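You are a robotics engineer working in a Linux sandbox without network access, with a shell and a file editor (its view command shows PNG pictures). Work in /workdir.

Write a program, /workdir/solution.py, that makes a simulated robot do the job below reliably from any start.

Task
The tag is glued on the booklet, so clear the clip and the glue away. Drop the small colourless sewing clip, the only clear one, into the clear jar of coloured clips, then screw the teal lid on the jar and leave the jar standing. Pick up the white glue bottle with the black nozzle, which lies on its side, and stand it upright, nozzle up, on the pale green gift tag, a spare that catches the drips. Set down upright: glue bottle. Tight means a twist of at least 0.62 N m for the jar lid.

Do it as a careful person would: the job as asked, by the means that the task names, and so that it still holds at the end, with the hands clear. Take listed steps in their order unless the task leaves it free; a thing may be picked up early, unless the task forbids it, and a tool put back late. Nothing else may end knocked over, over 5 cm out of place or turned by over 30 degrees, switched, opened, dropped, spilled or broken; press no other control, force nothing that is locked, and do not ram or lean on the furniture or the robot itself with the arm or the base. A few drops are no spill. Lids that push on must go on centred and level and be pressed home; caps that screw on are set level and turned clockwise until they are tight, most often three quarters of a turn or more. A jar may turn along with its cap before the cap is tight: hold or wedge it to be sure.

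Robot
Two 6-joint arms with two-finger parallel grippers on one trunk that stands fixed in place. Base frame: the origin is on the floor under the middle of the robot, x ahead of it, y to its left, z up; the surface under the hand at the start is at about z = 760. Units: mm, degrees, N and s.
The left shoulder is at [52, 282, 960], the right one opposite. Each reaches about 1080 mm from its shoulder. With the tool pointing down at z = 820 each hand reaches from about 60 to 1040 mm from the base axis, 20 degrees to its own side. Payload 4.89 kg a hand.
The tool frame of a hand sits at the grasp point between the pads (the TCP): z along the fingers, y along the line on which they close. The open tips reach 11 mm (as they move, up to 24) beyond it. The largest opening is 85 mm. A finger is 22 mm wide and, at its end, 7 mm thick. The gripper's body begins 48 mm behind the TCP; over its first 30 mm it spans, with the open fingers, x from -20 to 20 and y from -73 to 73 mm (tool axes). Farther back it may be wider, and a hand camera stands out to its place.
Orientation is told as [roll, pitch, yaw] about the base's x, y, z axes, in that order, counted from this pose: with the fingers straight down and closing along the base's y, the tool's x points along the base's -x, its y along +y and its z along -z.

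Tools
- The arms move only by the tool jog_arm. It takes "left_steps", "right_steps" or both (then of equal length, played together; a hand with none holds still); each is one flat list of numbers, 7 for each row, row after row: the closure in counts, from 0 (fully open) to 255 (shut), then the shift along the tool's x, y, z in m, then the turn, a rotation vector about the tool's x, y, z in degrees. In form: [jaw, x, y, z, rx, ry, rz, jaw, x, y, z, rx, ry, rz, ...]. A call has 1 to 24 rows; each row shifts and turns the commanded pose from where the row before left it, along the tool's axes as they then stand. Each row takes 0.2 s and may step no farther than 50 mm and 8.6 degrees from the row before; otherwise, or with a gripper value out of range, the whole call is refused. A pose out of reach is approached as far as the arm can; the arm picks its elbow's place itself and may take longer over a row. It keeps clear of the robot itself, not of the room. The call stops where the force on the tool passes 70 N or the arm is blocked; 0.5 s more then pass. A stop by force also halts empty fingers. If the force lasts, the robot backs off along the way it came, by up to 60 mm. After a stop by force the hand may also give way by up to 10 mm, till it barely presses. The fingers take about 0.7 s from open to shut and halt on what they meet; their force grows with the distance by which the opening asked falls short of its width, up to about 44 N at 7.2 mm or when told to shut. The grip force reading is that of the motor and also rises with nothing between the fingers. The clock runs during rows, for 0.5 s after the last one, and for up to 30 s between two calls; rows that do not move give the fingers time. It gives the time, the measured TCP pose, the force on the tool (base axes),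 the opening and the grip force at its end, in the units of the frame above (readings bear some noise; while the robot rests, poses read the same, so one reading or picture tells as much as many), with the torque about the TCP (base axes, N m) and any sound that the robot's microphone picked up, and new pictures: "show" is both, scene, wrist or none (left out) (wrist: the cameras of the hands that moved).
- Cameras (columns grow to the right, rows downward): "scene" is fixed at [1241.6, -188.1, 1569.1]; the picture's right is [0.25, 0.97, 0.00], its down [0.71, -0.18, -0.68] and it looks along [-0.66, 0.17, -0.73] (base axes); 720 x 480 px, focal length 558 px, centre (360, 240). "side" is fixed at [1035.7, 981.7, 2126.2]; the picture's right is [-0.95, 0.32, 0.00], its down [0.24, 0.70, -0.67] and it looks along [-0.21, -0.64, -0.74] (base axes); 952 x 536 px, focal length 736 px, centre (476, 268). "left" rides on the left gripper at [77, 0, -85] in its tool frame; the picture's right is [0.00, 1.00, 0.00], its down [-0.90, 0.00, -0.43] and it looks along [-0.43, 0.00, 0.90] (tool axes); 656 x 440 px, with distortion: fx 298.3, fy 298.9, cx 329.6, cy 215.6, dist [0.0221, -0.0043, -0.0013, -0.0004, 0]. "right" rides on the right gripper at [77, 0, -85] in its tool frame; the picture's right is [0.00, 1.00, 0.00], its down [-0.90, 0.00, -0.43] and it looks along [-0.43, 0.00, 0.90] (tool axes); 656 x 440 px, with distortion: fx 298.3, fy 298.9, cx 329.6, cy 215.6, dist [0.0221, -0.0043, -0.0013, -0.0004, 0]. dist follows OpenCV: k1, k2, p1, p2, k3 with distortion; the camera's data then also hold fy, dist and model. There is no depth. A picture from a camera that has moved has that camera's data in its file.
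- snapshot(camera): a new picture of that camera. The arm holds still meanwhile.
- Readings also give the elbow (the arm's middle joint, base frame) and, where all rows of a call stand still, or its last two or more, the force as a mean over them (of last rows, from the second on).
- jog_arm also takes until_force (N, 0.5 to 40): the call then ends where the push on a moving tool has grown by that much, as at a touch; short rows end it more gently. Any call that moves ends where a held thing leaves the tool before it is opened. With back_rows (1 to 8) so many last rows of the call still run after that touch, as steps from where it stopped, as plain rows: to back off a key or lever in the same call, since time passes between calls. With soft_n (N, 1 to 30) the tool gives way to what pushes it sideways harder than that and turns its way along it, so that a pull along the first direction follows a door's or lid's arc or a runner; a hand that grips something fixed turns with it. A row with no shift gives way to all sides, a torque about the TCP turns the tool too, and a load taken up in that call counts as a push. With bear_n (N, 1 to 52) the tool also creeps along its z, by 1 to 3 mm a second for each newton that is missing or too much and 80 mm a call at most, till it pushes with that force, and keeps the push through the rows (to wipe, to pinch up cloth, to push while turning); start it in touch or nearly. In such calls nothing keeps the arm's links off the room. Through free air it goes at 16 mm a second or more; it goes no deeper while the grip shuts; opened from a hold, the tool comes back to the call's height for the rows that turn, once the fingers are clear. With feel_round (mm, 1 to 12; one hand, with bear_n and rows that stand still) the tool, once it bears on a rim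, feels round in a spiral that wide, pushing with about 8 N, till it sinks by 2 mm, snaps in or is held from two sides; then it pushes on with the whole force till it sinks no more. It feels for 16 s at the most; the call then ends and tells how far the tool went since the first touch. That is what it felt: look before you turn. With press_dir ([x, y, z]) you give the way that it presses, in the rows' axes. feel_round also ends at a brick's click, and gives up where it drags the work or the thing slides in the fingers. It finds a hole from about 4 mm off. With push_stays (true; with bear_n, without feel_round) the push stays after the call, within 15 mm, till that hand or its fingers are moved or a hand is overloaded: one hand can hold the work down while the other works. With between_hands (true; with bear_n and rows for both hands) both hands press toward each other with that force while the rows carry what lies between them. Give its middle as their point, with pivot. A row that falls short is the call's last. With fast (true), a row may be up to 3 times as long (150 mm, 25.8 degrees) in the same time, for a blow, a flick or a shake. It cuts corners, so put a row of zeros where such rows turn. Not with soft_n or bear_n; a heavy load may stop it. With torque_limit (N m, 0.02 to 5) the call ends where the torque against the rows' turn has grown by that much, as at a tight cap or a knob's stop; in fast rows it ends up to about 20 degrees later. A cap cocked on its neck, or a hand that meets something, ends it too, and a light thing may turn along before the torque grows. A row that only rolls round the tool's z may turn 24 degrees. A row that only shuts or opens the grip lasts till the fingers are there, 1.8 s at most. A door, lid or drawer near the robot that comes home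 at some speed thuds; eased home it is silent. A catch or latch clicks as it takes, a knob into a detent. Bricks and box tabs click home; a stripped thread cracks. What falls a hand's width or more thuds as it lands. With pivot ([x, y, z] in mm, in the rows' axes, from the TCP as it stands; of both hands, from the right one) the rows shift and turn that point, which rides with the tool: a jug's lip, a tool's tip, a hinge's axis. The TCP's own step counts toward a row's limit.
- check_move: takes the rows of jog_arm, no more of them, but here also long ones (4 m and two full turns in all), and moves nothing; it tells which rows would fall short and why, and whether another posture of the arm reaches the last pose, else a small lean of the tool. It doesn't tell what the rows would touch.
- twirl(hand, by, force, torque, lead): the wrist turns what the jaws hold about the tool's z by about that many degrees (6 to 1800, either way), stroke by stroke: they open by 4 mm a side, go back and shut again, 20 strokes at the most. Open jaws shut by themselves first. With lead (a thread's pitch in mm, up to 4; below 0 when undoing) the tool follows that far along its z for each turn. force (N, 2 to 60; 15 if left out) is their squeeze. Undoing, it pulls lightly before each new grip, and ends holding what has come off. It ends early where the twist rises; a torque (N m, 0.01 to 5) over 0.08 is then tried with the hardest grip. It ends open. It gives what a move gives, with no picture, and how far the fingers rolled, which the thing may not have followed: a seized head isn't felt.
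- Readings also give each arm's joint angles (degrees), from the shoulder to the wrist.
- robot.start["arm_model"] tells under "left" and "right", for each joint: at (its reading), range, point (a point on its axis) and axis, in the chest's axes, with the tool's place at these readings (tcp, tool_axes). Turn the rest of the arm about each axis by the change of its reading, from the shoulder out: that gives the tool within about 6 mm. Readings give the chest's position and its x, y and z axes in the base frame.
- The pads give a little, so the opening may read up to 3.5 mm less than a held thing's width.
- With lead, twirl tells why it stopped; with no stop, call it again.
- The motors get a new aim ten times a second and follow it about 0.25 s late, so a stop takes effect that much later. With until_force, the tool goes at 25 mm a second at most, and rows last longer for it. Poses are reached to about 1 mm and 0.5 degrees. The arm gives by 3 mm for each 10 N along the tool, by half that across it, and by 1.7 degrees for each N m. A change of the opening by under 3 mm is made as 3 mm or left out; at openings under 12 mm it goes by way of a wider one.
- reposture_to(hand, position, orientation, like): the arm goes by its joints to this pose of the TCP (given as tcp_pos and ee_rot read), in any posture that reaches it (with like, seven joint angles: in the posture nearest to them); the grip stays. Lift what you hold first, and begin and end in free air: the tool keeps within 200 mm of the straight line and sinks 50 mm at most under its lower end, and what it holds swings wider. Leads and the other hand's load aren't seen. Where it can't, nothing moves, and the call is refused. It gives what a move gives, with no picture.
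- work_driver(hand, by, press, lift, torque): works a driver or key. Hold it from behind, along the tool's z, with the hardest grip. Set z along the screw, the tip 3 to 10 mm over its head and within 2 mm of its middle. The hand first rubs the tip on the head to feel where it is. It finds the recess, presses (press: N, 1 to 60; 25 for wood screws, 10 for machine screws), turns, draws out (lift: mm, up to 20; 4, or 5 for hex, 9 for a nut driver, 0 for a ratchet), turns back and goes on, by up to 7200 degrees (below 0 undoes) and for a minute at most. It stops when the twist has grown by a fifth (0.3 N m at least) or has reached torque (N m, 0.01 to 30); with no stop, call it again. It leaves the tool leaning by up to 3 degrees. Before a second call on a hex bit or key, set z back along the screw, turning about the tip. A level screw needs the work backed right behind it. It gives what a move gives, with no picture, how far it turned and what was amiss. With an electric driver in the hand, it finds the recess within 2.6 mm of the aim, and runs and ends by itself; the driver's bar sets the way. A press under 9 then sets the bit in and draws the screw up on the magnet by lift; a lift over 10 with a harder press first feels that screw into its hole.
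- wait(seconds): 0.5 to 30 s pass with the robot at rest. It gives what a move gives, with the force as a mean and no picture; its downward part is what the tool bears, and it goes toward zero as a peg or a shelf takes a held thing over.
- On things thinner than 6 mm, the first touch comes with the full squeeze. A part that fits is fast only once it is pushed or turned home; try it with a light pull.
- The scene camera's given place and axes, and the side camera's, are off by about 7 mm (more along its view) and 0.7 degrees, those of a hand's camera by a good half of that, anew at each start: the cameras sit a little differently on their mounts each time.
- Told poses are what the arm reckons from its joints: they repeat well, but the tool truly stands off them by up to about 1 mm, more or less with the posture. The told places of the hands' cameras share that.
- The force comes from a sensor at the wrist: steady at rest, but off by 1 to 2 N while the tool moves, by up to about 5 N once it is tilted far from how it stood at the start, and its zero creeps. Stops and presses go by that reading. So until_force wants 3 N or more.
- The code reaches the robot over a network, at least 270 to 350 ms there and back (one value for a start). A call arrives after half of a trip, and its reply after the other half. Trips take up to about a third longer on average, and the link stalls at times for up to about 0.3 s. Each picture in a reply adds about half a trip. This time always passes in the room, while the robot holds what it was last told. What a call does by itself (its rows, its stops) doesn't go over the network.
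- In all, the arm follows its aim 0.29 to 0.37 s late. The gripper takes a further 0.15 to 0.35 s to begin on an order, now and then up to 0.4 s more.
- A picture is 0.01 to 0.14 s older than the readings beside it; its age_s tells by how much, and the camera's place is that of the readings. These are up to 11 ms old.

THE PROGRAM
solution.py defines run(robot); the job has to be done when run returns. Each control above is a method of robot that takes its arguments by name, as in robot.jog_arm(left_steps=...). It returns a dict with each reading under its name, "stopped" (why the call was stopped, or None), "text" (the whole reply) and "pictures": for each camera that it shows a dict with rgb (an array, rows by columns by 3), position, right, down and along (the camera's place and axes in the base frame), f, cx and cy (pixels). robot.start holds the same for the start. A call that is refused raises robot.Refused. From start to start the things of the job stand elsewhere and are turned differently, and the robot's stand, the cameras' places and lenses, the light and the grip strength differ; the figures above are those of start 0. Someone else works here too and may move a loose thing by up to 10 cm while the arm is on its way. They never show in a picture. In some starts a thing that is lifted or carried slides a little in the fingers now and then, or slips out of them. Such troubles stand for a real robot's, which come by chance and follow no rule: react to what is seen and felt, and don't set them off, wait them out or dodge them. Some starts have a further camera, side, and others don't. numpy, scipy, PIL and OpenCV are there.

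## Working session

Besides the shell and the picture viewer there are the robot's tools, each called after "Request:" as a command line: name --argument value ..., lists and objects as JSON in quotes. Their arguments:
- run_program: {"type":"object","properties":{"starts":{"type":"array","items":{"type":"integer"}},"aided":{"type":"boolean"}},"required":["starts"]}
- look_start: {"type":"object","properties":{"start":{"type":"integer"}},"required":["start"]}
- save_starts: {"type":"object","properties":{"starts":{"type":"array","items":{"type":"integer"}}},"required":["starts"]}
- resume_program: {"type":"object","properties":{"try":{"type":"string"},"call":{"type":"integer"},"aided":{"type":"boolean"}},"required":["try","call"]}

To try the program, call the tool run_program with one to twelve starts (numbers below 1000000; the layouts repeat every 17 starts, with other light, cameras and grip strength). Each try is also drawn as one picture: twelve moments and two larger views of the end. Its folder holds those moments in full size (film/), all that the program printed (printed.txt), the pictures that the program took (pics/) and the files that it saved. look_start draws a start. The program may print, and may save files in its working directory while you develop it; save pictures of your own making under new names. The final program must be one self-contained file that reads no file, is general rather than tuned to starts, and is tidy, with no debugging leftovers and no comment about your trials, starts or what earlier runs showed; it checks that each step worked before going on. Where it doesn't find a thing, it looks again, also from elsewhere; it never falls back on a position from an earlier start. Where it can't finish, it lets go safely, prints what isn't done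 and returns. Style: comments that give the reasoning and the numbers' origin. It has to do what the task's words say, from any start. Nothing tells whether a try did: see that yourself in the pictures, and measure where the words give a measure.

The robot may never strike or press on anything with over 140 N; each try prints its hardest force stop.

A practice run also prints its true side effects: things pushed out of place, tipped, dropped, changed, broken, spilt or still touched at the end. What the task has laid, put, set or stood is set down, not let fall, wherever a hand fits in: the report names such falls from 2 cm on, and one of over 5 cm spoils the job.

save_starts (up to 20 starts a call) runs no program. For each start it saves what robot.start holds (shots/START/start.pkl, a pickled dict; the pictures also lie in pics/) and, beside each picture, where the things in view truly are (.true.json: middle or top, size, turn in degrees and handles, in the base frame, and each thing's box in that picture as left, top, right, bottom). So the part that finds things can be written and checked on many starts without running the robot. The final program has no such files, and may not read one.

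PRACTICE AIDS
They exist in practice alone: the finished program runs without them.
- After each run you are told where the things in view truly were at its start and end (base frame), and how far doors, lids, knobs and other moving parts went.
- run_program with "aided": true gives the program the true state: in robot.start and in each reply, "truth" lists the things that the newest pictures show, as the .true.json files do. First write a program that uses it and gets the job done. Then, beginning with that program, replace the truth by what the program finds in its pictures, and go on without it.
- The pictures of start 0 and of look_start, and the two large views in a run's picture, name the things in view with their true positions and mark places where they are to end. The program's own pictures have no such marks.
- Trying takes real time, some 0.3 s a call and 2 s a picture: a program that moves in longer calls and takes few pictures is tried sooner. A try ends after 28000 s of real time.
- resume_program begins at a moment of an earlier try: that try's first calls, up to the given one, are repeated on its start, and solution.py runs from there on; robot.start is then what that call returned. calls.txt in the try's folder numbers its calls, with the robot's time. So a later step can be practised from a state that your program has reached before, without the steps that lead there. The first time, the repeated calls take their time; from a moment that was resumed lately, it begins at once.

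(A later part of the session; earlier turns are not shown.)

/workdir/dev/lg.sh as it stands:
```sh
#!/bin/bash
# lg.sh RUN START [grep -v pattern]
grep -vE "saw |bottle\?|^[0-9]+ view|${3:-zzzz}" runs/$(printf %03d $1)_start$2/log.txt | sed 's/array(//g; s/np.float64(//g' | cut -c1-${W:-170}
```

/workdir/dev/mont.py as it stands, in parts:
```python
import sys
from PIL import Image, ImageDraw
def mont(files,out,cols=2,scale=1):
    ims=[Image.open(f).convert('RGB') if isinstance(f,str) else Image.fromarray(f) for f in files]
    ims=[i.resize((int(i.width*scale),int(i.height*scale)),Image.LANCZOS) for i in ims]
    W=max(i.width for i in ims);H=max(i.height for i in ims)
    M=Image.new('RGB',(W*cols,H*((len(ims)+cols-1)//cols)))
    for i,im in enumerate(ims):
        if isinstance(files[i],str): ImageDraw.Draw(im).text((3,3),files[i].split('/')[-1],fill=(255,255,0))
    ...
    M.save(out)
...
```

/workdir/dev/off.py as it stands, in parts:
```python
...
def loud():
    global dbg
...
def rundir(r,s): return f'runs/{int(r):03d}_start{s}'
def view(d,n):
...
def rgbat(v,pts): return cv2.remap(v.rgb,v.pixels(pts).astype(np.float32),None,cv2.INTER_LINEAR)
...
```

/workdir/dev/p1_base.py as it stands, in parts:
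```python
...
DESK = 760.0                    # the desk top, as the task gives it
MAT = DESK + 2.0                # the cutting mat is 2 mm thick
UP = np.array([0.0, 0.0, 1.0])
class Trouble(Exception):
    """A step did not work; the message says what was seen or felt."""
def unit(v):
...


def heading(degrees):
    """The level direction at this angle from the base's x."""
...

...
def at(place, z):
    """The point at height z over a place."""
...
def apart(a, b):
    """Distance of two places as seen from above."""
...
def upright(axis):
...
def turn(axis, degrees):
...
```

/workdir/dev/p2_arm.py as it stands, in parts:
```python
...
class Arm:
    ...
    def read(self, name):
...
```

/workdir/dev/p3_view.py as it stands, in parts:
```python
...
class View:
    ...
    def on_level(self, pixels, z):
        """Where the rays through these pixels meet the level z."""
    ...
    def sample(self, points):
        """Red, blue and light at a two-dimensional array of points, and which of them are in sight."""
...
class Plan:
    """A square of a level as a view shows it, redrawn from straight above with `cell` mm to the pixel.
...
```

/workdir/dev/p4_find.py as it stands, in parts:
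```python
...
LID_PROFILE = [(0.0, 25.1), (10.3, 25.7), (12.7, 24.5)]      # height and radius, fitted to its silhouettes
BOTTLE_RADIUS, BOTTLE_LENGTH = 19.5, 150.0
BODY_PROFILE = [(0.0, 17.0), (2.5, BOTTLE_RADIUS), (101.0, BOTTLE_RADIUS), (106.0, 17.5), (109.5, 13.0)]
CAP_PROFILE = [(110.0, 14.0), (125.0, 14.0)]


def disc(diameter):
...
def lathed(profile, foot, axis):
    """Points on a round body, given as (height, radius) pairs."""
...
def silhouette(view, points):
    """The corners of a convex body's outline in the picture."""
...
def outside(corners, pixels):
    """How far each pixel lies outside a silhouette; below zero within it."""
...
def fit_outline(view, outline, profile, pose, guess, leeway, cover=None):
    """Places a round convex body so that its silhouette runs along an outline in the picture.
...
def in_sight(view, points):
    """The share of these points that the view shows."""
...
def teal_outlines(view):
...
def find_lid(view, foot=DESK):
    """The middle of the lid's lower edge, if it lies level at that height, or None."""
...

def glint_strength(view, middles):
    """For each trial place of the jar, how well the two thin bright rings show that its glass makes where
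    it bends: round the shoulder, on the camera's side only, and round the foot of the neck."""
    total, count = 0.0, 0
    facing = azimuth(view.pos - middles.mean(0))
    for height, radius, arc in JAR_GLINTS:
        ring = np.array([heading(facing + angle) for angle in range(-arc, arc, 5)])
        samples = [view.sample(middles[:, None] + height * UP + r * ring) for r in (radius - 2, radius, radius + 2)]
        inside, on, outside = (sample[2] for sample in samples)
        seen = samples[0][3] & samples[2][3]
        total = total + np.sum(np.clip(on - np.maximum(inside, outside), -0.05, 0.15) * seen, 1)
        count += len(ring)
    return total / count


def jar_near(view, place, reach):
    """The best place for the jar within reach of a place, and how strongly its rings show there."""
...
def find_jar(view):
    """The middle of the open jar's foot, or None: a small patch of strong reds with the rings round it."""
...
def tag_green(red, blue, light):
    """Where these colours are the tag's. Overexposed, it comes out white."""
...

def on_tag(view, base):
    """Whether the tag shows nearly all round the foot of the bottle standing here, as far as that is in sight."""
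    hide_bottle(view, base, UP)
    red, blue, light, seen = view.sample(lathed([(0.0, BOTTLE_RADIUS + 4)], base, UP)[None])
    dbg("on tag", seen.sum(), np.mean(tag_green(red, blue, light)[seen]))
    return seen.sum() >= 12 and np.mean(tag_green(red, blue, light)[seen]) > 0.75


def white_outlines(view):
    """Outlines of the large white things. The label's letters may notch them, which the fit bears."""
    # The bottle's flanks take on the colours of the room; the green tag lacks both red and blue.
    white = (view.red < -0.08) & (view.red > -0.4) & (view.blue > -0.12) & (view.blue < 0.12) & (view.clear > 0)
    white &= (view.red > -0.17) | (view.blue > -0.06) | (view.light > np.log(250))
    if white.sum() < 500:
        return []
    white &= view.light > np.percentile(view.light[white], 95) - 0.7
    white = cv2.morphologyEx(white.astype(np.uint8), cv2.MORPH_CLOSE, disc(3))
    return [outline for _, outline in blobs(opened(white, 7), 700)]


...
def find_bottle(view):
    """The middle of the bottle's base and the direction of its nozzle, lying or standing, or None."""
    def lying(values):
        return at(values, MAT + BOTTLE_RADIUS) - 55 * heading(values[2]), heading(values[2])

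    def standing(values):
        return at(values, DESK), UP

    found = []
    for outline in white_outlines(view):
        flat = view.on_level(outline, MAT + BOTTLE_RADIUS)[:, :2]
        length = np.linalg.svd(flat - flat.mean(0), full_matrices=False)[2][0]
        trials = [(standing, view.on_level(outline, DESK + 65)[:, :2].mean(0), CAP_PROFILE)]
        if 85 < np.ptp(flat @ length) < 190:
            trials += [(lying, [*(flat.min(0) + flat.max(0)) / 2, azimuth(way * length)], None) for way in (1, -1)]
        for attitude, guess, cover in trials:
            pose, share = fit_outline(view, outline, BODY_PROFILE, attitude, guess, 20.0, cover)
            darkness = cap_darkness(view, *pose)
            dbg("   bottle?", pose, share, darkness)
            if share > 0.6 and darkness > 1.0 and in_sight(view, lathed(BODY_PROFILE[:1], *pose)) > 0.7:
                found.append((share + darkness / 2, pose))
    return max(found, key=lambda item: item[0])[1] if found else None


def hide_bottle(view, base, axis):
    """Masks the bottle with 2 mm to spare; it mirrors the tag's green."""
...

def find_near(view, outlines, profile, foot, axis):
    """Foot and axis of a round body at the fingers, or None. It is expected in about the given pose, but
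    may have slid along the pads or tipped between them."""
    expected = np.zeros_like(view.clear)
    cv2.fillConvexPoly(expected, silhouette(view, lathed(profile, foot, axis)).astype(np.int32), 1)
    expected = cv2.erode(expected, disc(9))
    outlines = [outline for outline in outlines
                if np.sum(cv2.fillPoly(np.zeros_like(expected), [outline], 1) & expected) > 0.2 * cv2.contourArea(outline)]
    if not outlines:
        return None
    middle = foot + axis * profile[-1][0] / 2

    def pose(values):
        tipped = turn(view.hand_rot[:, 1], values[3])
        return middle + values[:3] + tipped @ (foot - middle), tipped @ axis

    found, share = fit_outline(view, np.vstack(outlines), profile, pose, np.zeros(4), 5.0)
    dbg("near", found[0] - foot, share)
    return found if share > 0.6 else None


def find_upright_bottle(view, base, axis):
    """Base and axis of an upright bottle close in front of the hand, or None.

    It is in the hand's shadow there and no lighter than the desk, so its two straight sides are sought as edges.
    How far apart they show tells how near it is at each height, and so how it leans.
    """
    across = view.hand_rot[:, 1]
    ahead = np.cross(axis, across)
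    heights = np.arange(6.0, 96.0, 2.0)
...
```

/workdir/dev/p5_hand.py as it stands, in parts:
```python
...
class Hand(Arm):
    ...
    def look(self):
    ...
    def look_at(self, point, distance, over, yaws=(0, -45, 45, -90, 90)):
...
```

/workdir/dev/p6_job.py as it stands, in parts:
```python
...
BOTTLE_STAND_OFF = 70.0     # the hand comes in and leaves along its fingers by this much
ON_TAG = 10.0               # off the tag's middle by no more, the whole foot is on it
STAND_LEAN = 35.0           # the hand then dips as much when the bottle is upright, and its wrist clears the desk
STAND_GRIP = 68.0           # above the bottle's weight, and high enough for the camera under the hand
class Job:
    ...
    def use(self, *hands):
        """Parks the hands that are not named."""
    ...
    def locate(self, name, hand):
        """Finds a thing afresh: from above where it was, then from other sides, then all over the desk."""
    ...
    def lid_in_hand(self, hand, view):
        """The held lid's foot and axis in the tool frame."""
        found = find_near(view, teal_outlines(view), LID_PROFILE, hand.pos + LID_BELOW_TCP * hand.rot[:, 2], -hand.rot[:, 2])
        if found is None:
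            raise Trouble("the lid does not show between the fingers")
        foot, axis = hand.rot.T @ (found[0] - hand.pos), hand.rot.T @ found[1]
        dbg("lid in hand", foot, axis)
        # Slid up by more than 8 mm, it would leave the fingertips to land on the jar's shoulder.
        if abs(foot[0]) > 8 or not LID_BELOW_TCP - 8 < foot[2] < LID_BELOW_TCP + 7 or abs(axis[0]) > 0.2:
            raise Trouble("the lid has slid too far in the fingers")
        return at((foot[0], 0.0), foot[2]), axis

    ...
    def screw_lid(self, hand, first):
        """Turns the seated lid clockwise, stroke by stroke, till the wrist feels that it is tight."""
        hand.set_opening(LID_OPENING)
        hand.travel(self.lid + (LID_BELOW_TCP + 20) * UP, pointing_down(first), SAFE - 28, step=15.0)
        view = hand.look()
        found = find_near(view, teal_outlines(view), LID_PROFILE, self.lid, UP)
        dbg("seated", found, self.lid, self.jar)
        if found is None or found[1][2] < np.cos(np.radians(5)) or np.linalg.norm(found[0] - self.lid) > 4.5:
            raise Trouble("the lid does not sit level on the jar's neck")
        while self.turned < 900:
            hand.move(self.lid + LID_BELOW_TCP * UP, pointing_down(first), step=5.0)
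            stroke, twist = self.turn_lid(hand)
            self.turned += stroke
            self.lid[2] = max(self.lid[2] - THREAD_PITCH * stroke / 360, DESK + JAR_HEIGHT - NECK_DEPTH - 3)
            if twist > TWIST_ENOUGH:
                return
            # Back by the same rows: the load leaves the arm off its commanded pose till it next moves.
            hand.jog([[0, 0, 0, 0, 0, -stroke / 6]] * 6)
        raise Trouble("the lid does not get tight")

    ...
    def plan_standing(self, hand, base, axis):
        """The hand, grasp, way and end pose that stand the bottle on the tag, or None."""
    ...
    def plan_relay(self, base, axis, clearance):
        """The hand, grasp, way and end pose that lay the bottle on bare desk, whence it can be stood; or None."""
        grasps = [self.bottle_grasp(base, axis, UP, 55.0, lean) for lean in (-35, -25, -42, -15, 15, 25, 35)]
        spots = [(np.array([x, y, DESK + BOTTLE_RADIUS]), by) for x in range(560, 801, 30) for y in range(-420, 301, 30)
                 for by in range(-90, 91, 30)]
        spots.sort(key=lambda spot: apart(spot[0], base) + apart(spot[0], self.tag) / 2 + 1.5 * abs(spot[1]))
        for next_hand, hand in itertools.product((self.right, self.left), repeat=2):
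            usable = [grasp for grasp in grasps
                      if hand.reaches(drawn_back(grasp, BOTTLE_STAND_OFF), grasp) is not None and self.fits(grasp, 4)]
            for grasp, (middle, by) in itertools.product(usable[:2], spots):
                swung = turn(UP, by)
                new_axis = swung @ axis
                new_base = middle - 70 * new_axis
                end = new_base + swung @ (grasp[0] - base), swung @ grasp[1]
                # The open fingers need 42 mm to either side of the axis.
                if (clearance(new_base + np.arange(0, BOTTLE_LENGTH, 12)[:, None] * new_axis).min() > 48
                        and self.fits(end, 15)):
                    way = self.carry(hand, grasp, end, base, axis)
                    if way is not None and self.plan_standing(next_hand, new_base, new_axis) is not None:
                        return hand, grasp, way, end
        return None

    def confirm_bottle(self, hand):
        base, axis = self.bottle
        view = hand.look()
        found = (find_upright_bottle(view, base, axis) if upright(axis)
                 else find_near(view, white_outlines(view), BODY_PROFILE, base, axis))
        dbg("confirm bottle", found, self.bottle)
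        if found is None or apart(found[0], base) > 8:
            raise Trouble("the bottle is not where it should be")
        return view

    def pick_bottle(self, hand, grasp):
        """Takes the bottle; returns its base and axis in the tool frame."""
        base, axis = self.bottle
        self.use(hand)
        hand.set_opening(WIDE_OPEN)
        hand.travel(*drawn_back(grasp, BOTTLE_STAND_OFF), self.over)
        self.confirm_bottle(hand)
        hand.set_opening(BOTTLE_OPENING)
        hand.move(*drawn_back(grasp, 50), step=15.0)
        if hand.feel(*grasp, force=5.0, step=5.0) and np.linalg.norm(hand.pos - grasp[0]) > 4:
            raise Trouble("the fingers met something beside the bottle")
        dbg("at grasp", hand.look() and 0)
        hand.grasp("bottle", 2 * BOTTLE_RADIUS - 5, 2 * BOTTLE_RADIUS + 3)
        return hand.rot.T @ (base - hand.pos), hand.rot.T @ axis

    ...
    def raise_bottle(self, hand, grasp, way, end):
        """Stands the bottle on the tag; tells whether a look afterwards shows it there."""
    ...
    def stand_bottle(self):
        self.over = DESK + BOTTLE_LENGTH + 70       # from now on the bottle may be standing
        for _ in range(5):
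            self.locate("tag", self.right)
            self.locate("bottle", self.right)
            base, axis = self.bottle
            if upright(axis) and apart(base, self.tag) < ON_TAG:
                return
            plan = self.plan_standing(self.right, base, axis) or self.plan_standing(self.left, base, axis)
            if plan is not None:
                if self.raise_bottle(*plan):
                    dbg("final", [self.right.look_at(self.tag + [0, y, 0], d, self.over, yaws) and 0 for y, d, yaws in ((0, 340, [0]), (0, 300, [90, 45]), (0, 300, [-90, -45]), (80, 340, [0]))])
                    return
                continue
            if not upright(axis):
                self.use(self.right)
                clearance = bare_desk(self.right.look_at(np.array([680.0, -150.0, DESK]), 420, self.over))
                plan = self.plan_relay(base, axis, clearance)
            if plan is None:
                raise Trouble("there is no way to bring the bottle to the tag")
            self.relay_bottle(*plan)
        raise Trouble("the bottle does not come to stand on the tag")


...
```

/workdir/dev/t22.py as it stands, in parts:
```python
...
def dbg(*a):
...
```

```bash
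cd /workdir && python3 - <<'EOF'
s=open('dev/p4_find.py').read()
a=s.index('def on_tag('); b=s.index('def white_outlines(')
s=s[:a]+'''def on_tag(view, base):
    """Whether the bottle standing here is on the middle of the tag: green shows round its foot, but no farther
    out than the tag's corners would reach."""
    hide_bottle(view, base, UP)
    red, blue, light, seen = view.sample(np.array([lathed([(0.0, radius)], base, UP) for radius in (25.0, 46.0)]))
    near, far = np.sum(tag_green(red, blue, light) & seen, 1) / np.maximum(seen.sum(1), 8)
    dbg("on tag", seen.sum(1), near, far)
    return near > 0.7 and far < 0.15


'''+s[b:]
open('dev/p4_find.py','w').write(s)
EOF
python3 dev/t22.py | tail -7 | cut -c60-200
cat > dev/t24.py <<'EOF'
exec(open('/workdir/dev/off.py').read())
loud(); ims=[]
for s,n,b,a in ((0,25,(910.5,-48.6,781.5),56),(0,26,(910.5,-48.6,781.5),56),(0,29,(764.8,-190.1,781.5),85.7),(0,30,(764.8,-190.1,781.5),85.7),(1,26,(910,-48,781.5),56),(1,29,(668.2,-177.4,781.5),56),(1,30,(668.2,-177.4,781.5),56),(2,25,(910,-48,781.5),56),(2,28,(699.8,-208.9,781.5),56),(2,29,(699.8,-208.9,781.5),56)):
    v=view(rundir(15,s),n); print(s,n,v.hand_pos,end=' '); r=find_near(v,white_outlines(v),BODY_PROFILE,np.array(b),heading(a))
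    im=v.rgb.copy()
    for o in white_outlines(v): im[o[:,1],o[:,0]]=(255,0,0)
    cv2.polylines(im,[np.round(silhouette(v,lathed(BODY_PROFILE,np.array(b),heading(a)))).astype(np.int32)],True,(0,255,0),1); ims.append(im[:,170:490])
mont(ims,'view/a.png',5,0.9)
EOF
python3 dev/t24.py
```

```text
on tag [np.float64(1.0), np.float64(0.0)]2 34 (array([-0.15, -1.04]), array([0., 0., 1.]), np.True_)
on tag [np.float64(1.0), np.float64(0.0)]2 35 (array([-0.24, -0.51]), array([0., 0., 1.]), np.True_)

on tag [np.float64(1.0), np.float64(0.0)]2 43 (array([-0.58,  0.28]), array([0., 0., 1.]), np.True_)
] [-0.   -0.03  1.  ] True
] [0. 0. 1.] True
] [-0.01 -0.02  1.  ] True
0 25 [915.3 -42.8 847.5] near [-1.11 -0.97  2.4 ] 0.8851774530271399
0 26 [937.1  -9.9 790.1] near [ 12.04  18.02 -60.84] 0.5947467166979362
0 29 [773.7 -75.7 847.9] near [ 0.23 -0.67 -5.53] 0.8618421052631579
0 30 [ 770.5 -115.4  790.9] near [-0.05 -0.28  7.84] 0.7642405063291139
1 26 [936.5  -8.7 790.1] near [ 10.96  17.8  -58.29] 0.6518375241779497
1 29 [734.4 -82.7 847.7] near [ 0.25 -1.54 -3.44] 0.6790697674418604
1 30 [ 711.3 -116.4  790.1] near [-0.91 -2.22 -2.53] 0.8213058419243986
2 25 [938.   -8.9 791.1] near [ 14.2   20.46 -62.  ] 0.5383141762452107
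2 28 [ 765.3 -115.   847.9] near [-0.44 -1.23 -6.87] 0.8333333333333334
2 29 [ 742.5 -147.8  790.4] near [0.33 0.72 4.13] 0.7720364741641338
```

View /workdir/view/a.png

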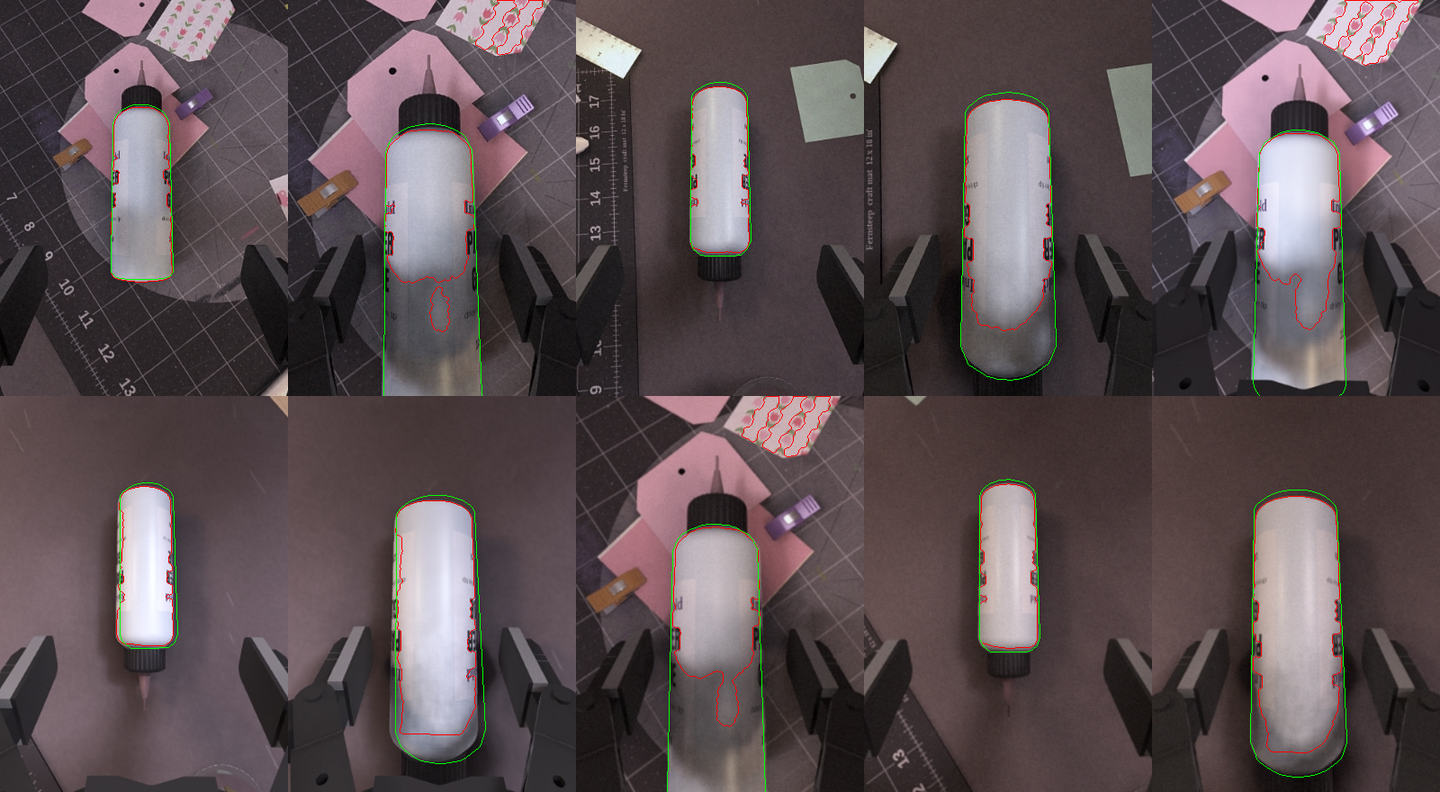

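```bash
cd /workdir && python3 - <<'EOF'
s=open('dev/p4_find.py').read()
s=s.replace("return at(values, MAT + BOTTLE_RADIUS) - 55","return at(values, LYING_LEVEL) - 55")
s=s.replace("view.on_level(outline, MAT + BOTTLE_RADIUS)","view.on_level(outline, LYING_LEVEL)")
s=s.replace('''CAP_PROFILE = [(110.0, 14.0), (125.0, 14.0)]
''','''CAP_PROFILE = [(110.0, 14.0), (125.0, 14.0)]
LYING_LEVEL = 781.0                                 # of the bottle's axis: 1 mm more on the mat, 1 mm less off it
''')
a=s.index('def find_near('); b=s.index('def find_upright_bottle(')
near=s[a:b]
s=s[:a]+'''def lies_at(view, base, axis):
    """Whether the bottle lies within 7 mm of this pose just below the hand. That is judged by the end of its white
    body that is on the camera's side, since the hand shades the rest."""
    end, outwards = (106.0, axis) if axis @ view.hand_rot[:, 0] > 0 else (1.5, -axis)
    crest = np.array([base + end * axis + BOTTLE_RADIUS * turn(axis, angle) @ UP for angle in (-30, 0, 30)])
    red, _, light, _ = view.sample(np.array([crest - 7 * outwards, crest + 7 * outwards]))
    dbg("lies at", red[0], light[0] - light[1] + 2 * np.abs(red[0] - red[1]))
    return np.all(red[0] < -0.05) and np.all(light[0] - light[1] + 2 * np.abs(red[0] - red[1]) > 0.35)


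'''+s[b:]
s=s.replace('def glint_strength(','''def find_lid_near(view, foot, axis):
    """Foot and axis of the lid at the fingers, or None. It is expected in about the given pose, but may have
    slid along the pads or tipped between them."""
    expected = silhouette(view, lathed(LID_PROFILE, foot, axis))
    outlines = [outline for outline in teal_outlines(view) if outside(expected, outline.mean(0)[None]) < 0]
    if not outlines:
        return None

    def pose(values):
        return foot + values[:3], turn(view.hand_rot[:, 1], values[3]) @ axis

    found, share = fit_outline(view, np.vstack(outlines), LID_PROFILE, pose, np.zeros(4), 5.0)
    dbg("near", found[0] - foot, share)
    return found if share > 0.6 else None


def glint_strength(''')
open('dev/p4_find.py','w').write(s)

s=open('dev/p6_job.py').read()
s=s.replace("find_near(view, teal_outlines(view), LID_PROFILE, ","find_lid_near(view, ")
a=s.index('    def confirm_bottle('); b=s.index('    def pick_bottle(')
s=s[:a]+'''    def confirm_bottle(self, view):
        base, axis = self.bottle
        if upright(axis):
            found = find_upright_bottle(view, base, axis)
            there = found is not None and apart(found[0], base) < 10 and found[1][2] > np.cos(np.radians(8))
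        else:
            there = lies_at(view, base, axis)
        if not there:
            raise Trouble("the bottle is not where it should be")

'''+s[b:]
s=s.replace('''        self.confirm_bottle(hand)
''','''        self.confirm_bottle(hand.look())
''')
s=s.replace('''        dbg("at grasp", hand.look() and 0)
''','''        self.confirm_bottle(hand.look())
''')
a=s.index('''        view = hand.look()
        found = find_upright_bottle(view, *self.bottle)'''); b=s.index('''            plan = self.plan_standing(self.right''')
s=s[:a]+'''        view = hand.look()
        self.confirm_bottle(view)
        return on_tag(view, self.bottle[0])

    def stand_bottle(self):
        self.over = DESK + BOTTLE_LENGTH + 70       # from now on the bottle may be standing
        for _ in range(5):
            self.locate("bottle", self.right)
            base, axis = self.bottle
            # A tag beside the bottle was in that view too, unless the bottle hides it.
            if self.tag is None or apart(self.tag, base) > 150:
                self.locate("tag", self.right)
            elif upright(axis) and on_tag(self.right.look_at(base, 340, self.over), base):
                return
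'''+s[b:]
a=s.index('''            if plan is not None:
                if self.raise_bottle'''); b=s.index('''            if not upright(axis):
                self.use(self.right)''')
s=s[:a]+'''            if plan is not None:
                if self.raise_bottle(*plan):
                    return
                continue
'''+s[b:]
s=s.replace("ON_TAG = 10.0               # off the tag's middle by no more, the whole foot is on it\n","")
s=s.replace("np.array([x, y, DESK + BOTTLE_RADIUS])","np.array([x, y, LYING_LEVEL - 2])")
open('dev/p6_job.py','w').write(s)
EOF
cat > dev/t24.py <<'EOF'
exec(open('/workdir/dev/off.py').read())
loud(); ims=[]
for s,n,b,a in ((0,25,(910.5,-48.6,781),56),(0,26,(910.5,-48.6,781),56),(0,29,(764.8,-190.1,781),85.7),(0,30,(764.8,-190.1,781),85.7),(1,26,(910,-48,781),56),(1,29,(668.2,-177.4,781),56),(1,30,(668.2,-177.4,781),56),(2,25,(910,-48,781),56),(2,28,(699.8,-208.9,781),56),(2,29,(699.8,-208.9,781),56)):
    v=view(rundir(15,s),n); loud(); print(s,n,end=' '); lies_at(v,np.array(b),heading(a)); dbg=lambda *a:0
    print('      along',[k for k in range(-30,31,2) if lies_at(v,b+k*heading(a),heading(a))],'aside',[k for k in range(-30,31,3) if lies_at(v,b+k*heading(a+90),heading(a))])
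EOF
python3 dev/t24.py; for s in 0 1 2; do dev/lg.sh 15 $s | grep -E "   turn|grasp lid" | awk '{printf "%s:%s ", $3,$4}'; echo; done
```

```text
0 25 lies at [-0.18 -0.17 -0.16] [1.99 1.9  2.1 ]
      along [-8, -6, -4, -2, 0, 2, 4] aside [-3, 0, 3, 6]
0 26 lies at [-0.17 -0.17 -0.16] [2.05 1.81 2.21]
      along [-8, -6, -4, -2, 0, 2, 4] aside [-6, -3, 0, 3, 6]
0 29 lies at [-0.17 -0.15 -0.14] [1.26 1.39 1.28]
      along [-4, -2, 0, 2, 4, 6, 8] aside [-6, -3, 0, 3, 6]
0 30 lies at [-0.17 -0.15 -0.14] [1.36 1.39 1.23]
      along [-4, -2, 0, 2, 4, 6, 8] aside [-3, 0, 3, 6]
1 26 lies at [-0.18 -0.17 -0.15] [1.96 1.86 2.07]
      along [-8, -6, -4, -2, 0, 2, 4, 6] aside [-6, -3, 0, 3, 6]
1 29 lies at [-0.17 -0.15 -0.13] [1.51 1.55 1.44]
      along [-4, -2, 0, 2, 4, 6, 8] aside [-6, -3, 0, 3]
1 30 lies at [-0.17 -0.15 -0.12] [1.53 1.41 1.44]
      along [-4, -2, 0, 2, 4, 6, 8] aside [-6, -3, 0, 3]
2 25 lies at [-0.17 -0.18 -0.17] [2.04 1.68 2.1 ]
      along [-8, -6, -4, -2, 0, 2, 4] aside [-6, -3, 0, 3]
2 28 lies at [-0.17 -0.16 -0.16] [1.45 1.46 1.42]
      along [-4, -2, 0, 2, 4, 6, 8] aside [-6, -3, 0, 3, 6]
2 29 lies at [-0.17 -0.16 -0.15] [1.57 1.48 1.3 ]
      along [-4, -2, 0, 2, 4, 6, 8] aside [-3, 0, 3, 6]
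lid:51.9 lid:51.9 12:0.05 24:0.08 35:0.08 46:0.07 57:0.07 68:0.06 79:0.06 85:0.06 lid:51.9 97:0.06 108:0.05 120:0.05 131:0.05 142:0.05 154:0.06 165:0.05 170:0.05 lid:51.3 182:0.05 194:0.06 205:0.04 216:0.05 227:0.04 239:0.05 250:0.38 255:0.6 lid:50.4 267:0.99 
lid:52.0 lid:52.0 12:0.06 23:0.06 35:0.05 46:0.05 57:0.05 69:0.05 80:0.05 85:0.06 lid:52.0 97:0.05 109:0.04 120:0.05 131:0.04 143:0.05 154:0.04 166:0.05 170:0.05 lid:51.2 182:0.05 194:0.05 205:0.05 216:0.06 228:0.06 239:0.06 250:0.39 255:0.59 lid:50.4 267:0.99 
lid:51.8 lid:51.8 12:0.06 23:0.07 35:0.05 46:0.06 57:0.06 68:0.05 79:0.06 85:0.05 lid:51.8 97:0.05 109:0.05 120:0.06 131:0.04 143:0.06 154:0.06 165:0.05 170:0.04 lid:51.5 182:0.04 194:0.04 205:0.02 217:0.05 228:0.04 240:0.04 251:0.42 255:0.6 lid:50.0 267:1.01 
```

```bash
cd /workdir && sed -i 's/for angle in (-30, 0, 30)\])$/for angle in (-15, 0, 15)])/' dev/p4_find.py && grep -E "view 1[0-4] " runs/015_start[012]/log.txt | head -20; cat > dev/t25.py <<'EOF'
exec(open('/workdir/dev/off.py').read())
ims=[]
for s in (0,1,2):
    for n in (10,11,12,13):
        v=view(rundir(15,s),n); p=Plan(v,(750,30),45,DESK+25,0.25); ims.append(rgbat(v,p.points))
mont(ims,'view/a.png',4,0.9)
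EOF
python3 dev/t25.py
```

```text
runs/015_start0/log.txt:91 view 10 left [750.0, 29.3, 880.1]
runs/015_start0/log.txt:97 view 11 left [750.2, 30.1, 853.8]
runs/015_start0/log.txt:105 view 12 left [769.6, 31.3, 932.0]
runs/015_start0/log.txt:109 view 13 left [752.9, 31.2, 1010.7]
runs/015_start0/log.txt:115 view 14 left [749.3, 41.5, 971.7]
runs/015_start1/log.txt:82 view 10 right [750.4, 31.1, 880.5]
runs/015_start1/log.txt:87 view 11 right [749.4, 29.7, 853.3]
runs/015_start1/log.txt:95 view 12 right [774.5, 31.2, 925.2]
runs/015_start1/log.txt:104 view 13 left [753.1, 31.0, 1011.6]
runs/015_start1/log.txt:111 view 14 left [748.5, 41.7, 971.3]
runs/015_start2/log.txt:84 view 10 right [750.3, 29.6, 880.2]
runs/015_start2/log.txt:90 view 11 right [750.7, 30.1, 853.7]
runs/015_start2/log.txt:98 view 12 right [773.0, 28.8, 931.8]
runs/015_start2/log.txt:107 view 13 left [757.4, 29.4, 1007.8]
runs/015_start2/log.txt:123 view 14 right [771.0, -30.0, 869.1]
```

View /workdir/view/a.png

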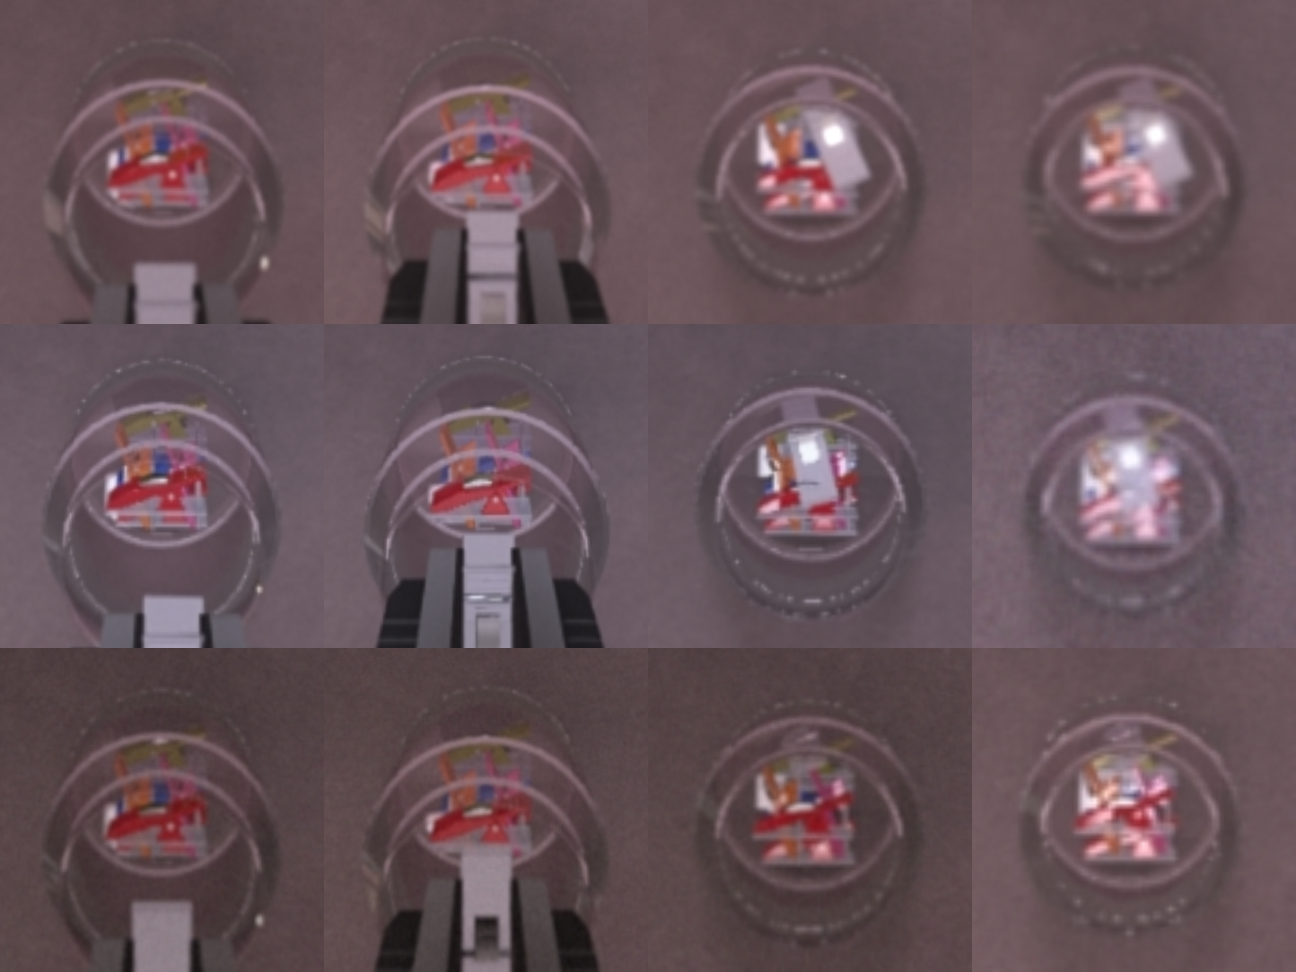

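```bash
cd /workdir && cat > dev/t26.py <<'EOF'
exec(open('/workdir/dev/off.py').read())
for s in (0,1,2):
    for n in range(1,15):
        v=view(rundir(15,s),n); J=at((750,30),DESK)
        if in_sight(v,lathed([(0,29),(66,22)],J,UP))<0.9: continue
        p=Plan(v,J,24,DESK+14,2.0); pl,st=jar_near(v,J,4)
        sat=np.hypot(p.red,p.blue)
        print(s,n,'d %.0f'%np.linalg.norm(v.pos-J),'red>.3:',(p.red>0.3).sum(),'red>.2:',(p.red>0.2).sum(),'sat>.2',(sat>.2).sum(),'rings %.3f'%st,(pl-J)[:2],find_jar(v) is not None)
EOF
python3 dev/t26.py
```

```text
0 2 d 301 red>.3: 90 red>.2: 125 sat>.2 145 rings 0.133 [-0.4 -0.2] True
0 4 d 287 red>.3: 92 red>.2: 125 sat>.2 155 rings 0.085 [-0.4 -0.4] True
0 5 d 461 red>.3: 85 red>.2: 147 sat>.2 218 rings 0.092 [ 1.2 -0.2] True
0 8 d 283 red>.3: 93 red>.2: 108 sat>.2 149 rings 0.058 [ 0.4 -1. ] True
0 12 d 260 red>.3: 32 red>.2: 49 sat>.2 69 rings 0.075 [-0.2  0.2] True
0 13 d 340 red>.3: 0 red>.2: 6 sat>.2 15 rings 0.043 [-0.2  0. ] False
0 14 d 300 red>.3: 72 red>.2: 96 sat>.2 107 rings 0.079 [-0.6 -0.2] True
1 2 d 301 red>.3: 93 red>.2: 125 sat>.2 150 rings 0.130 [ 1.  -0.2] True
1 4 d 288 red>.3: 98 red>.2: 130 sat>.2 158 rings 0.109 [ 0.6 -0.4] True
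1 5 d 468 red>.3: 72 red>.2: 134 sat>.2 195 rings 0.088 [0.4 1.2] True
1 8 d 290 red>.3: 79 red>.2: 106 sat>.2 138 rings 0.096 [-0.4  0.6] True
1 9 d 185 red>.3: 101 red>.2: 118 sat>.2 141 rings 0.107 [-0.8  0.4] True
1 12 d 260 red>.3: 31 red>.2: 56 sat>.2 65 rings 0.090 [-1.2  0.2] True
1 13 d 341 red>.3: 0 red>.2: 3 sat>.2 5 rings 0.047 [ 1.  -0.4] False
1 14 d 300 red>.3: 67 red>.2: 93 sat>.2 107 rings 0.076 [ 0.6 -0.4] True
2 2 d 305 red>.3: 91 red>.2: 135 sat>.2 152 rings 0.131 [ 0.2 -1. ] True
2 4 d 292 red>.3: 99 red>.2: 128 sat>.2 157 rings 0.092 [-0.2 -1.2] True
2 5 d 461 red>.3: 71 red>.2: 139 sat>.2 214 rings 0.067 [0.6 0.2] True
2 8 d 285 red>.3: 85 red>.2: 111 sat>.2 142 rings 0.064 [ 0.6 -0.8] True
2 12 d 260 red>.3: 66 red>.2: 90 sat>.2 102 rings 0.089 [ 0.6 -0.4] True
2 13 d 341 red>.3: 35 red>.2: 52 sat>.2 64 rings 0.061 [-0.6 -1. ] True
2 14 d 238 red>.3: 106 red>.2: 149 sat>.2 161 rings 0.123 [0.  0.8] True
```

```bash
cd /workdir && cat > dev/t27.py <<'EOF'
exec(open('/workdir/dev/off.py').read())
ims=[]
for s in (0,1,2):
    for n in range(15,36):
        v=view(rundir(15,s),n); J=at((750,30),DESK)
        if in_sight(v,lathed([(46,29),(66,22)],J,UP))<0.5: continue
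        pl,st=jar_near(v,J,8); l=find_lid(v,816)
        e=np.degrees(np.arcsin(unit(v.pos-J-50*UP)[2]))
        off=max(jar_near(v,J+o,8)[1] for o in ((-60,0,0),(0,-60,0),(0,60,0)))
        print(s,n,'d %.0f el %.0f'%(np.linalg.norm(v.pos-J),e),'rings %.3f off %.3f'%(st,off),(pl-J)[:2],'lid',l if l is None else (l-J)[:2])
        if s==0: ims.append(v.rgb)
mont(ims[:12],'view/a.png',4,0.6)
EOF
python3 dev/t27.py
```

```text
0 15 d 238 el 53 rings 0.128 off 0.001 [ 0.6 -0.6] lid None
0 16 d 173 el 32 rings 0.089 off 0.006 [0.4 0.8] lid None
0 17 d 202 el 78 rings 0.102 off 0.002 [0.8 0. ] lid None
0 19 d 207 el 63 rings 0.079 off 0.000 [1.  0.2] lid None
0 20 d 198 el 62 rings 0.031 off 0.001 [0.8 0.2] lid [ 1.49 -0.34]
0 21 d 173 el 32 rings 0.022 off 0.001 [0.2 1. ] lid [ 0.91 -1.07]
0 22 d 425 el 47 rings 0.026 off -0.003 [1.8 0.8] lid [ 0.58 -0.49]
0 24 d 476 el 57 rings 0.018 off -0.002 [1.4 0. ] lid [ 0.57 -0.58]
0 27 d 425 el 47 rings 0.024 off -0.002 [1.8 1.2] lid [ 0.75 -0.06]
0 28 d 392 el 61 rings 0.024 off -0.002 [1. 0.] lid [ 0.65 -0.65]
0 31 d 360 el 6 rings -0.007 off -0.003 [ 2.4 -1. ] lid None
0 32 d 419 el 8 rings -0.011 off -0.008 [ 5.2 -0.8] lid None
0 33 d 425 el 47 rings 0.026 off -0.001 [1.4 0.8] lid [ 0.01 -0.51]
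0 34 d 415 el 40 rings 0.009 off 0.001 [1.  0.8] lid None
1 15 d 245 el 52 rings 0.124 off 0.004 [0.2 0. ] lid None
1 16 d 181 el 33 rings 0.058 off 0.002 [-0.2  2.2] lid None
1 17 d 204 el 78 rings 0.103 off 0.000 [1.8 0. ] lid None
1 19 d 207 el 64 rings 0.080 off -0.001 [2. 0.] lid None
1 20 d 198 el 62 rings 0.028 off -0.001 [ 2.2 -0.2] lid [ 2.72 -0.94]
1 21 d 180 el 33 rings 0.018 off 0.002 [0.6 1.2] lid [1.5  0.12]
1 22 d 430 el 46 rings 0.012 off 0.000 [1.4 0. ] lid [ 0.55 -0.12]
1 24 d 474 el 56 rings 0.015 off -0.001 [1.  0.8] lid [0.4  0.16]
1 28 d 403 el 57 rings 0.021 off 0.000 [0.6 1.2] lid [0.09 0.58]
1 31 d 335 el 6 rings -0.004 off -0.009 [ 6.  -0.6] lid None
1 32 d 389 el 8 rings -0.011 off -0.007 [6.6 3.4] lid None
1 34 d 381 el 45 rings 0.023 off 0.004 [2.4 0. ] lid [ 1.18 -0.81]
1 35 d 353 el 51 rings 0.029 off 0.002 [2. 0.] lid None
2 15 d 174 el 32 rings 0.079 off 0.005 [-0.2  2. ] lid None
2 16 d 204 el 78 rings 0.112 off 0.002 [-0.2 -0.4] lid None
2 18 d 212 el 63 rings 0.091 off 0.001 [ 0.  -0.2] lid None
2 19 d 204 el 62 rings 0.035 off -0.001 [ 0.2 -0.4] lid [ 1.06 -0.94]
2 20 d 172 el 33 rings 0.016 off 0.001 [-0.8  2.2] lid [0.18 0.72]
2 23 d 474 el 56 rings 0.004 off -0.006 [0.  0.6] lid [-0.37 -0.13]
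2 27 d 410 el 56 rings 0.021 off 0.001 [0.4 0.8] lid [-0.19 -0.34]
2 30 d 518 el 4 rings -0.008 off -0.003 [ 5.8 -6.4] lid None
2 35 d 461 el 44 rings 0.012 off 0.002 [1. 1.] lid [-0.23 -0.26]
```

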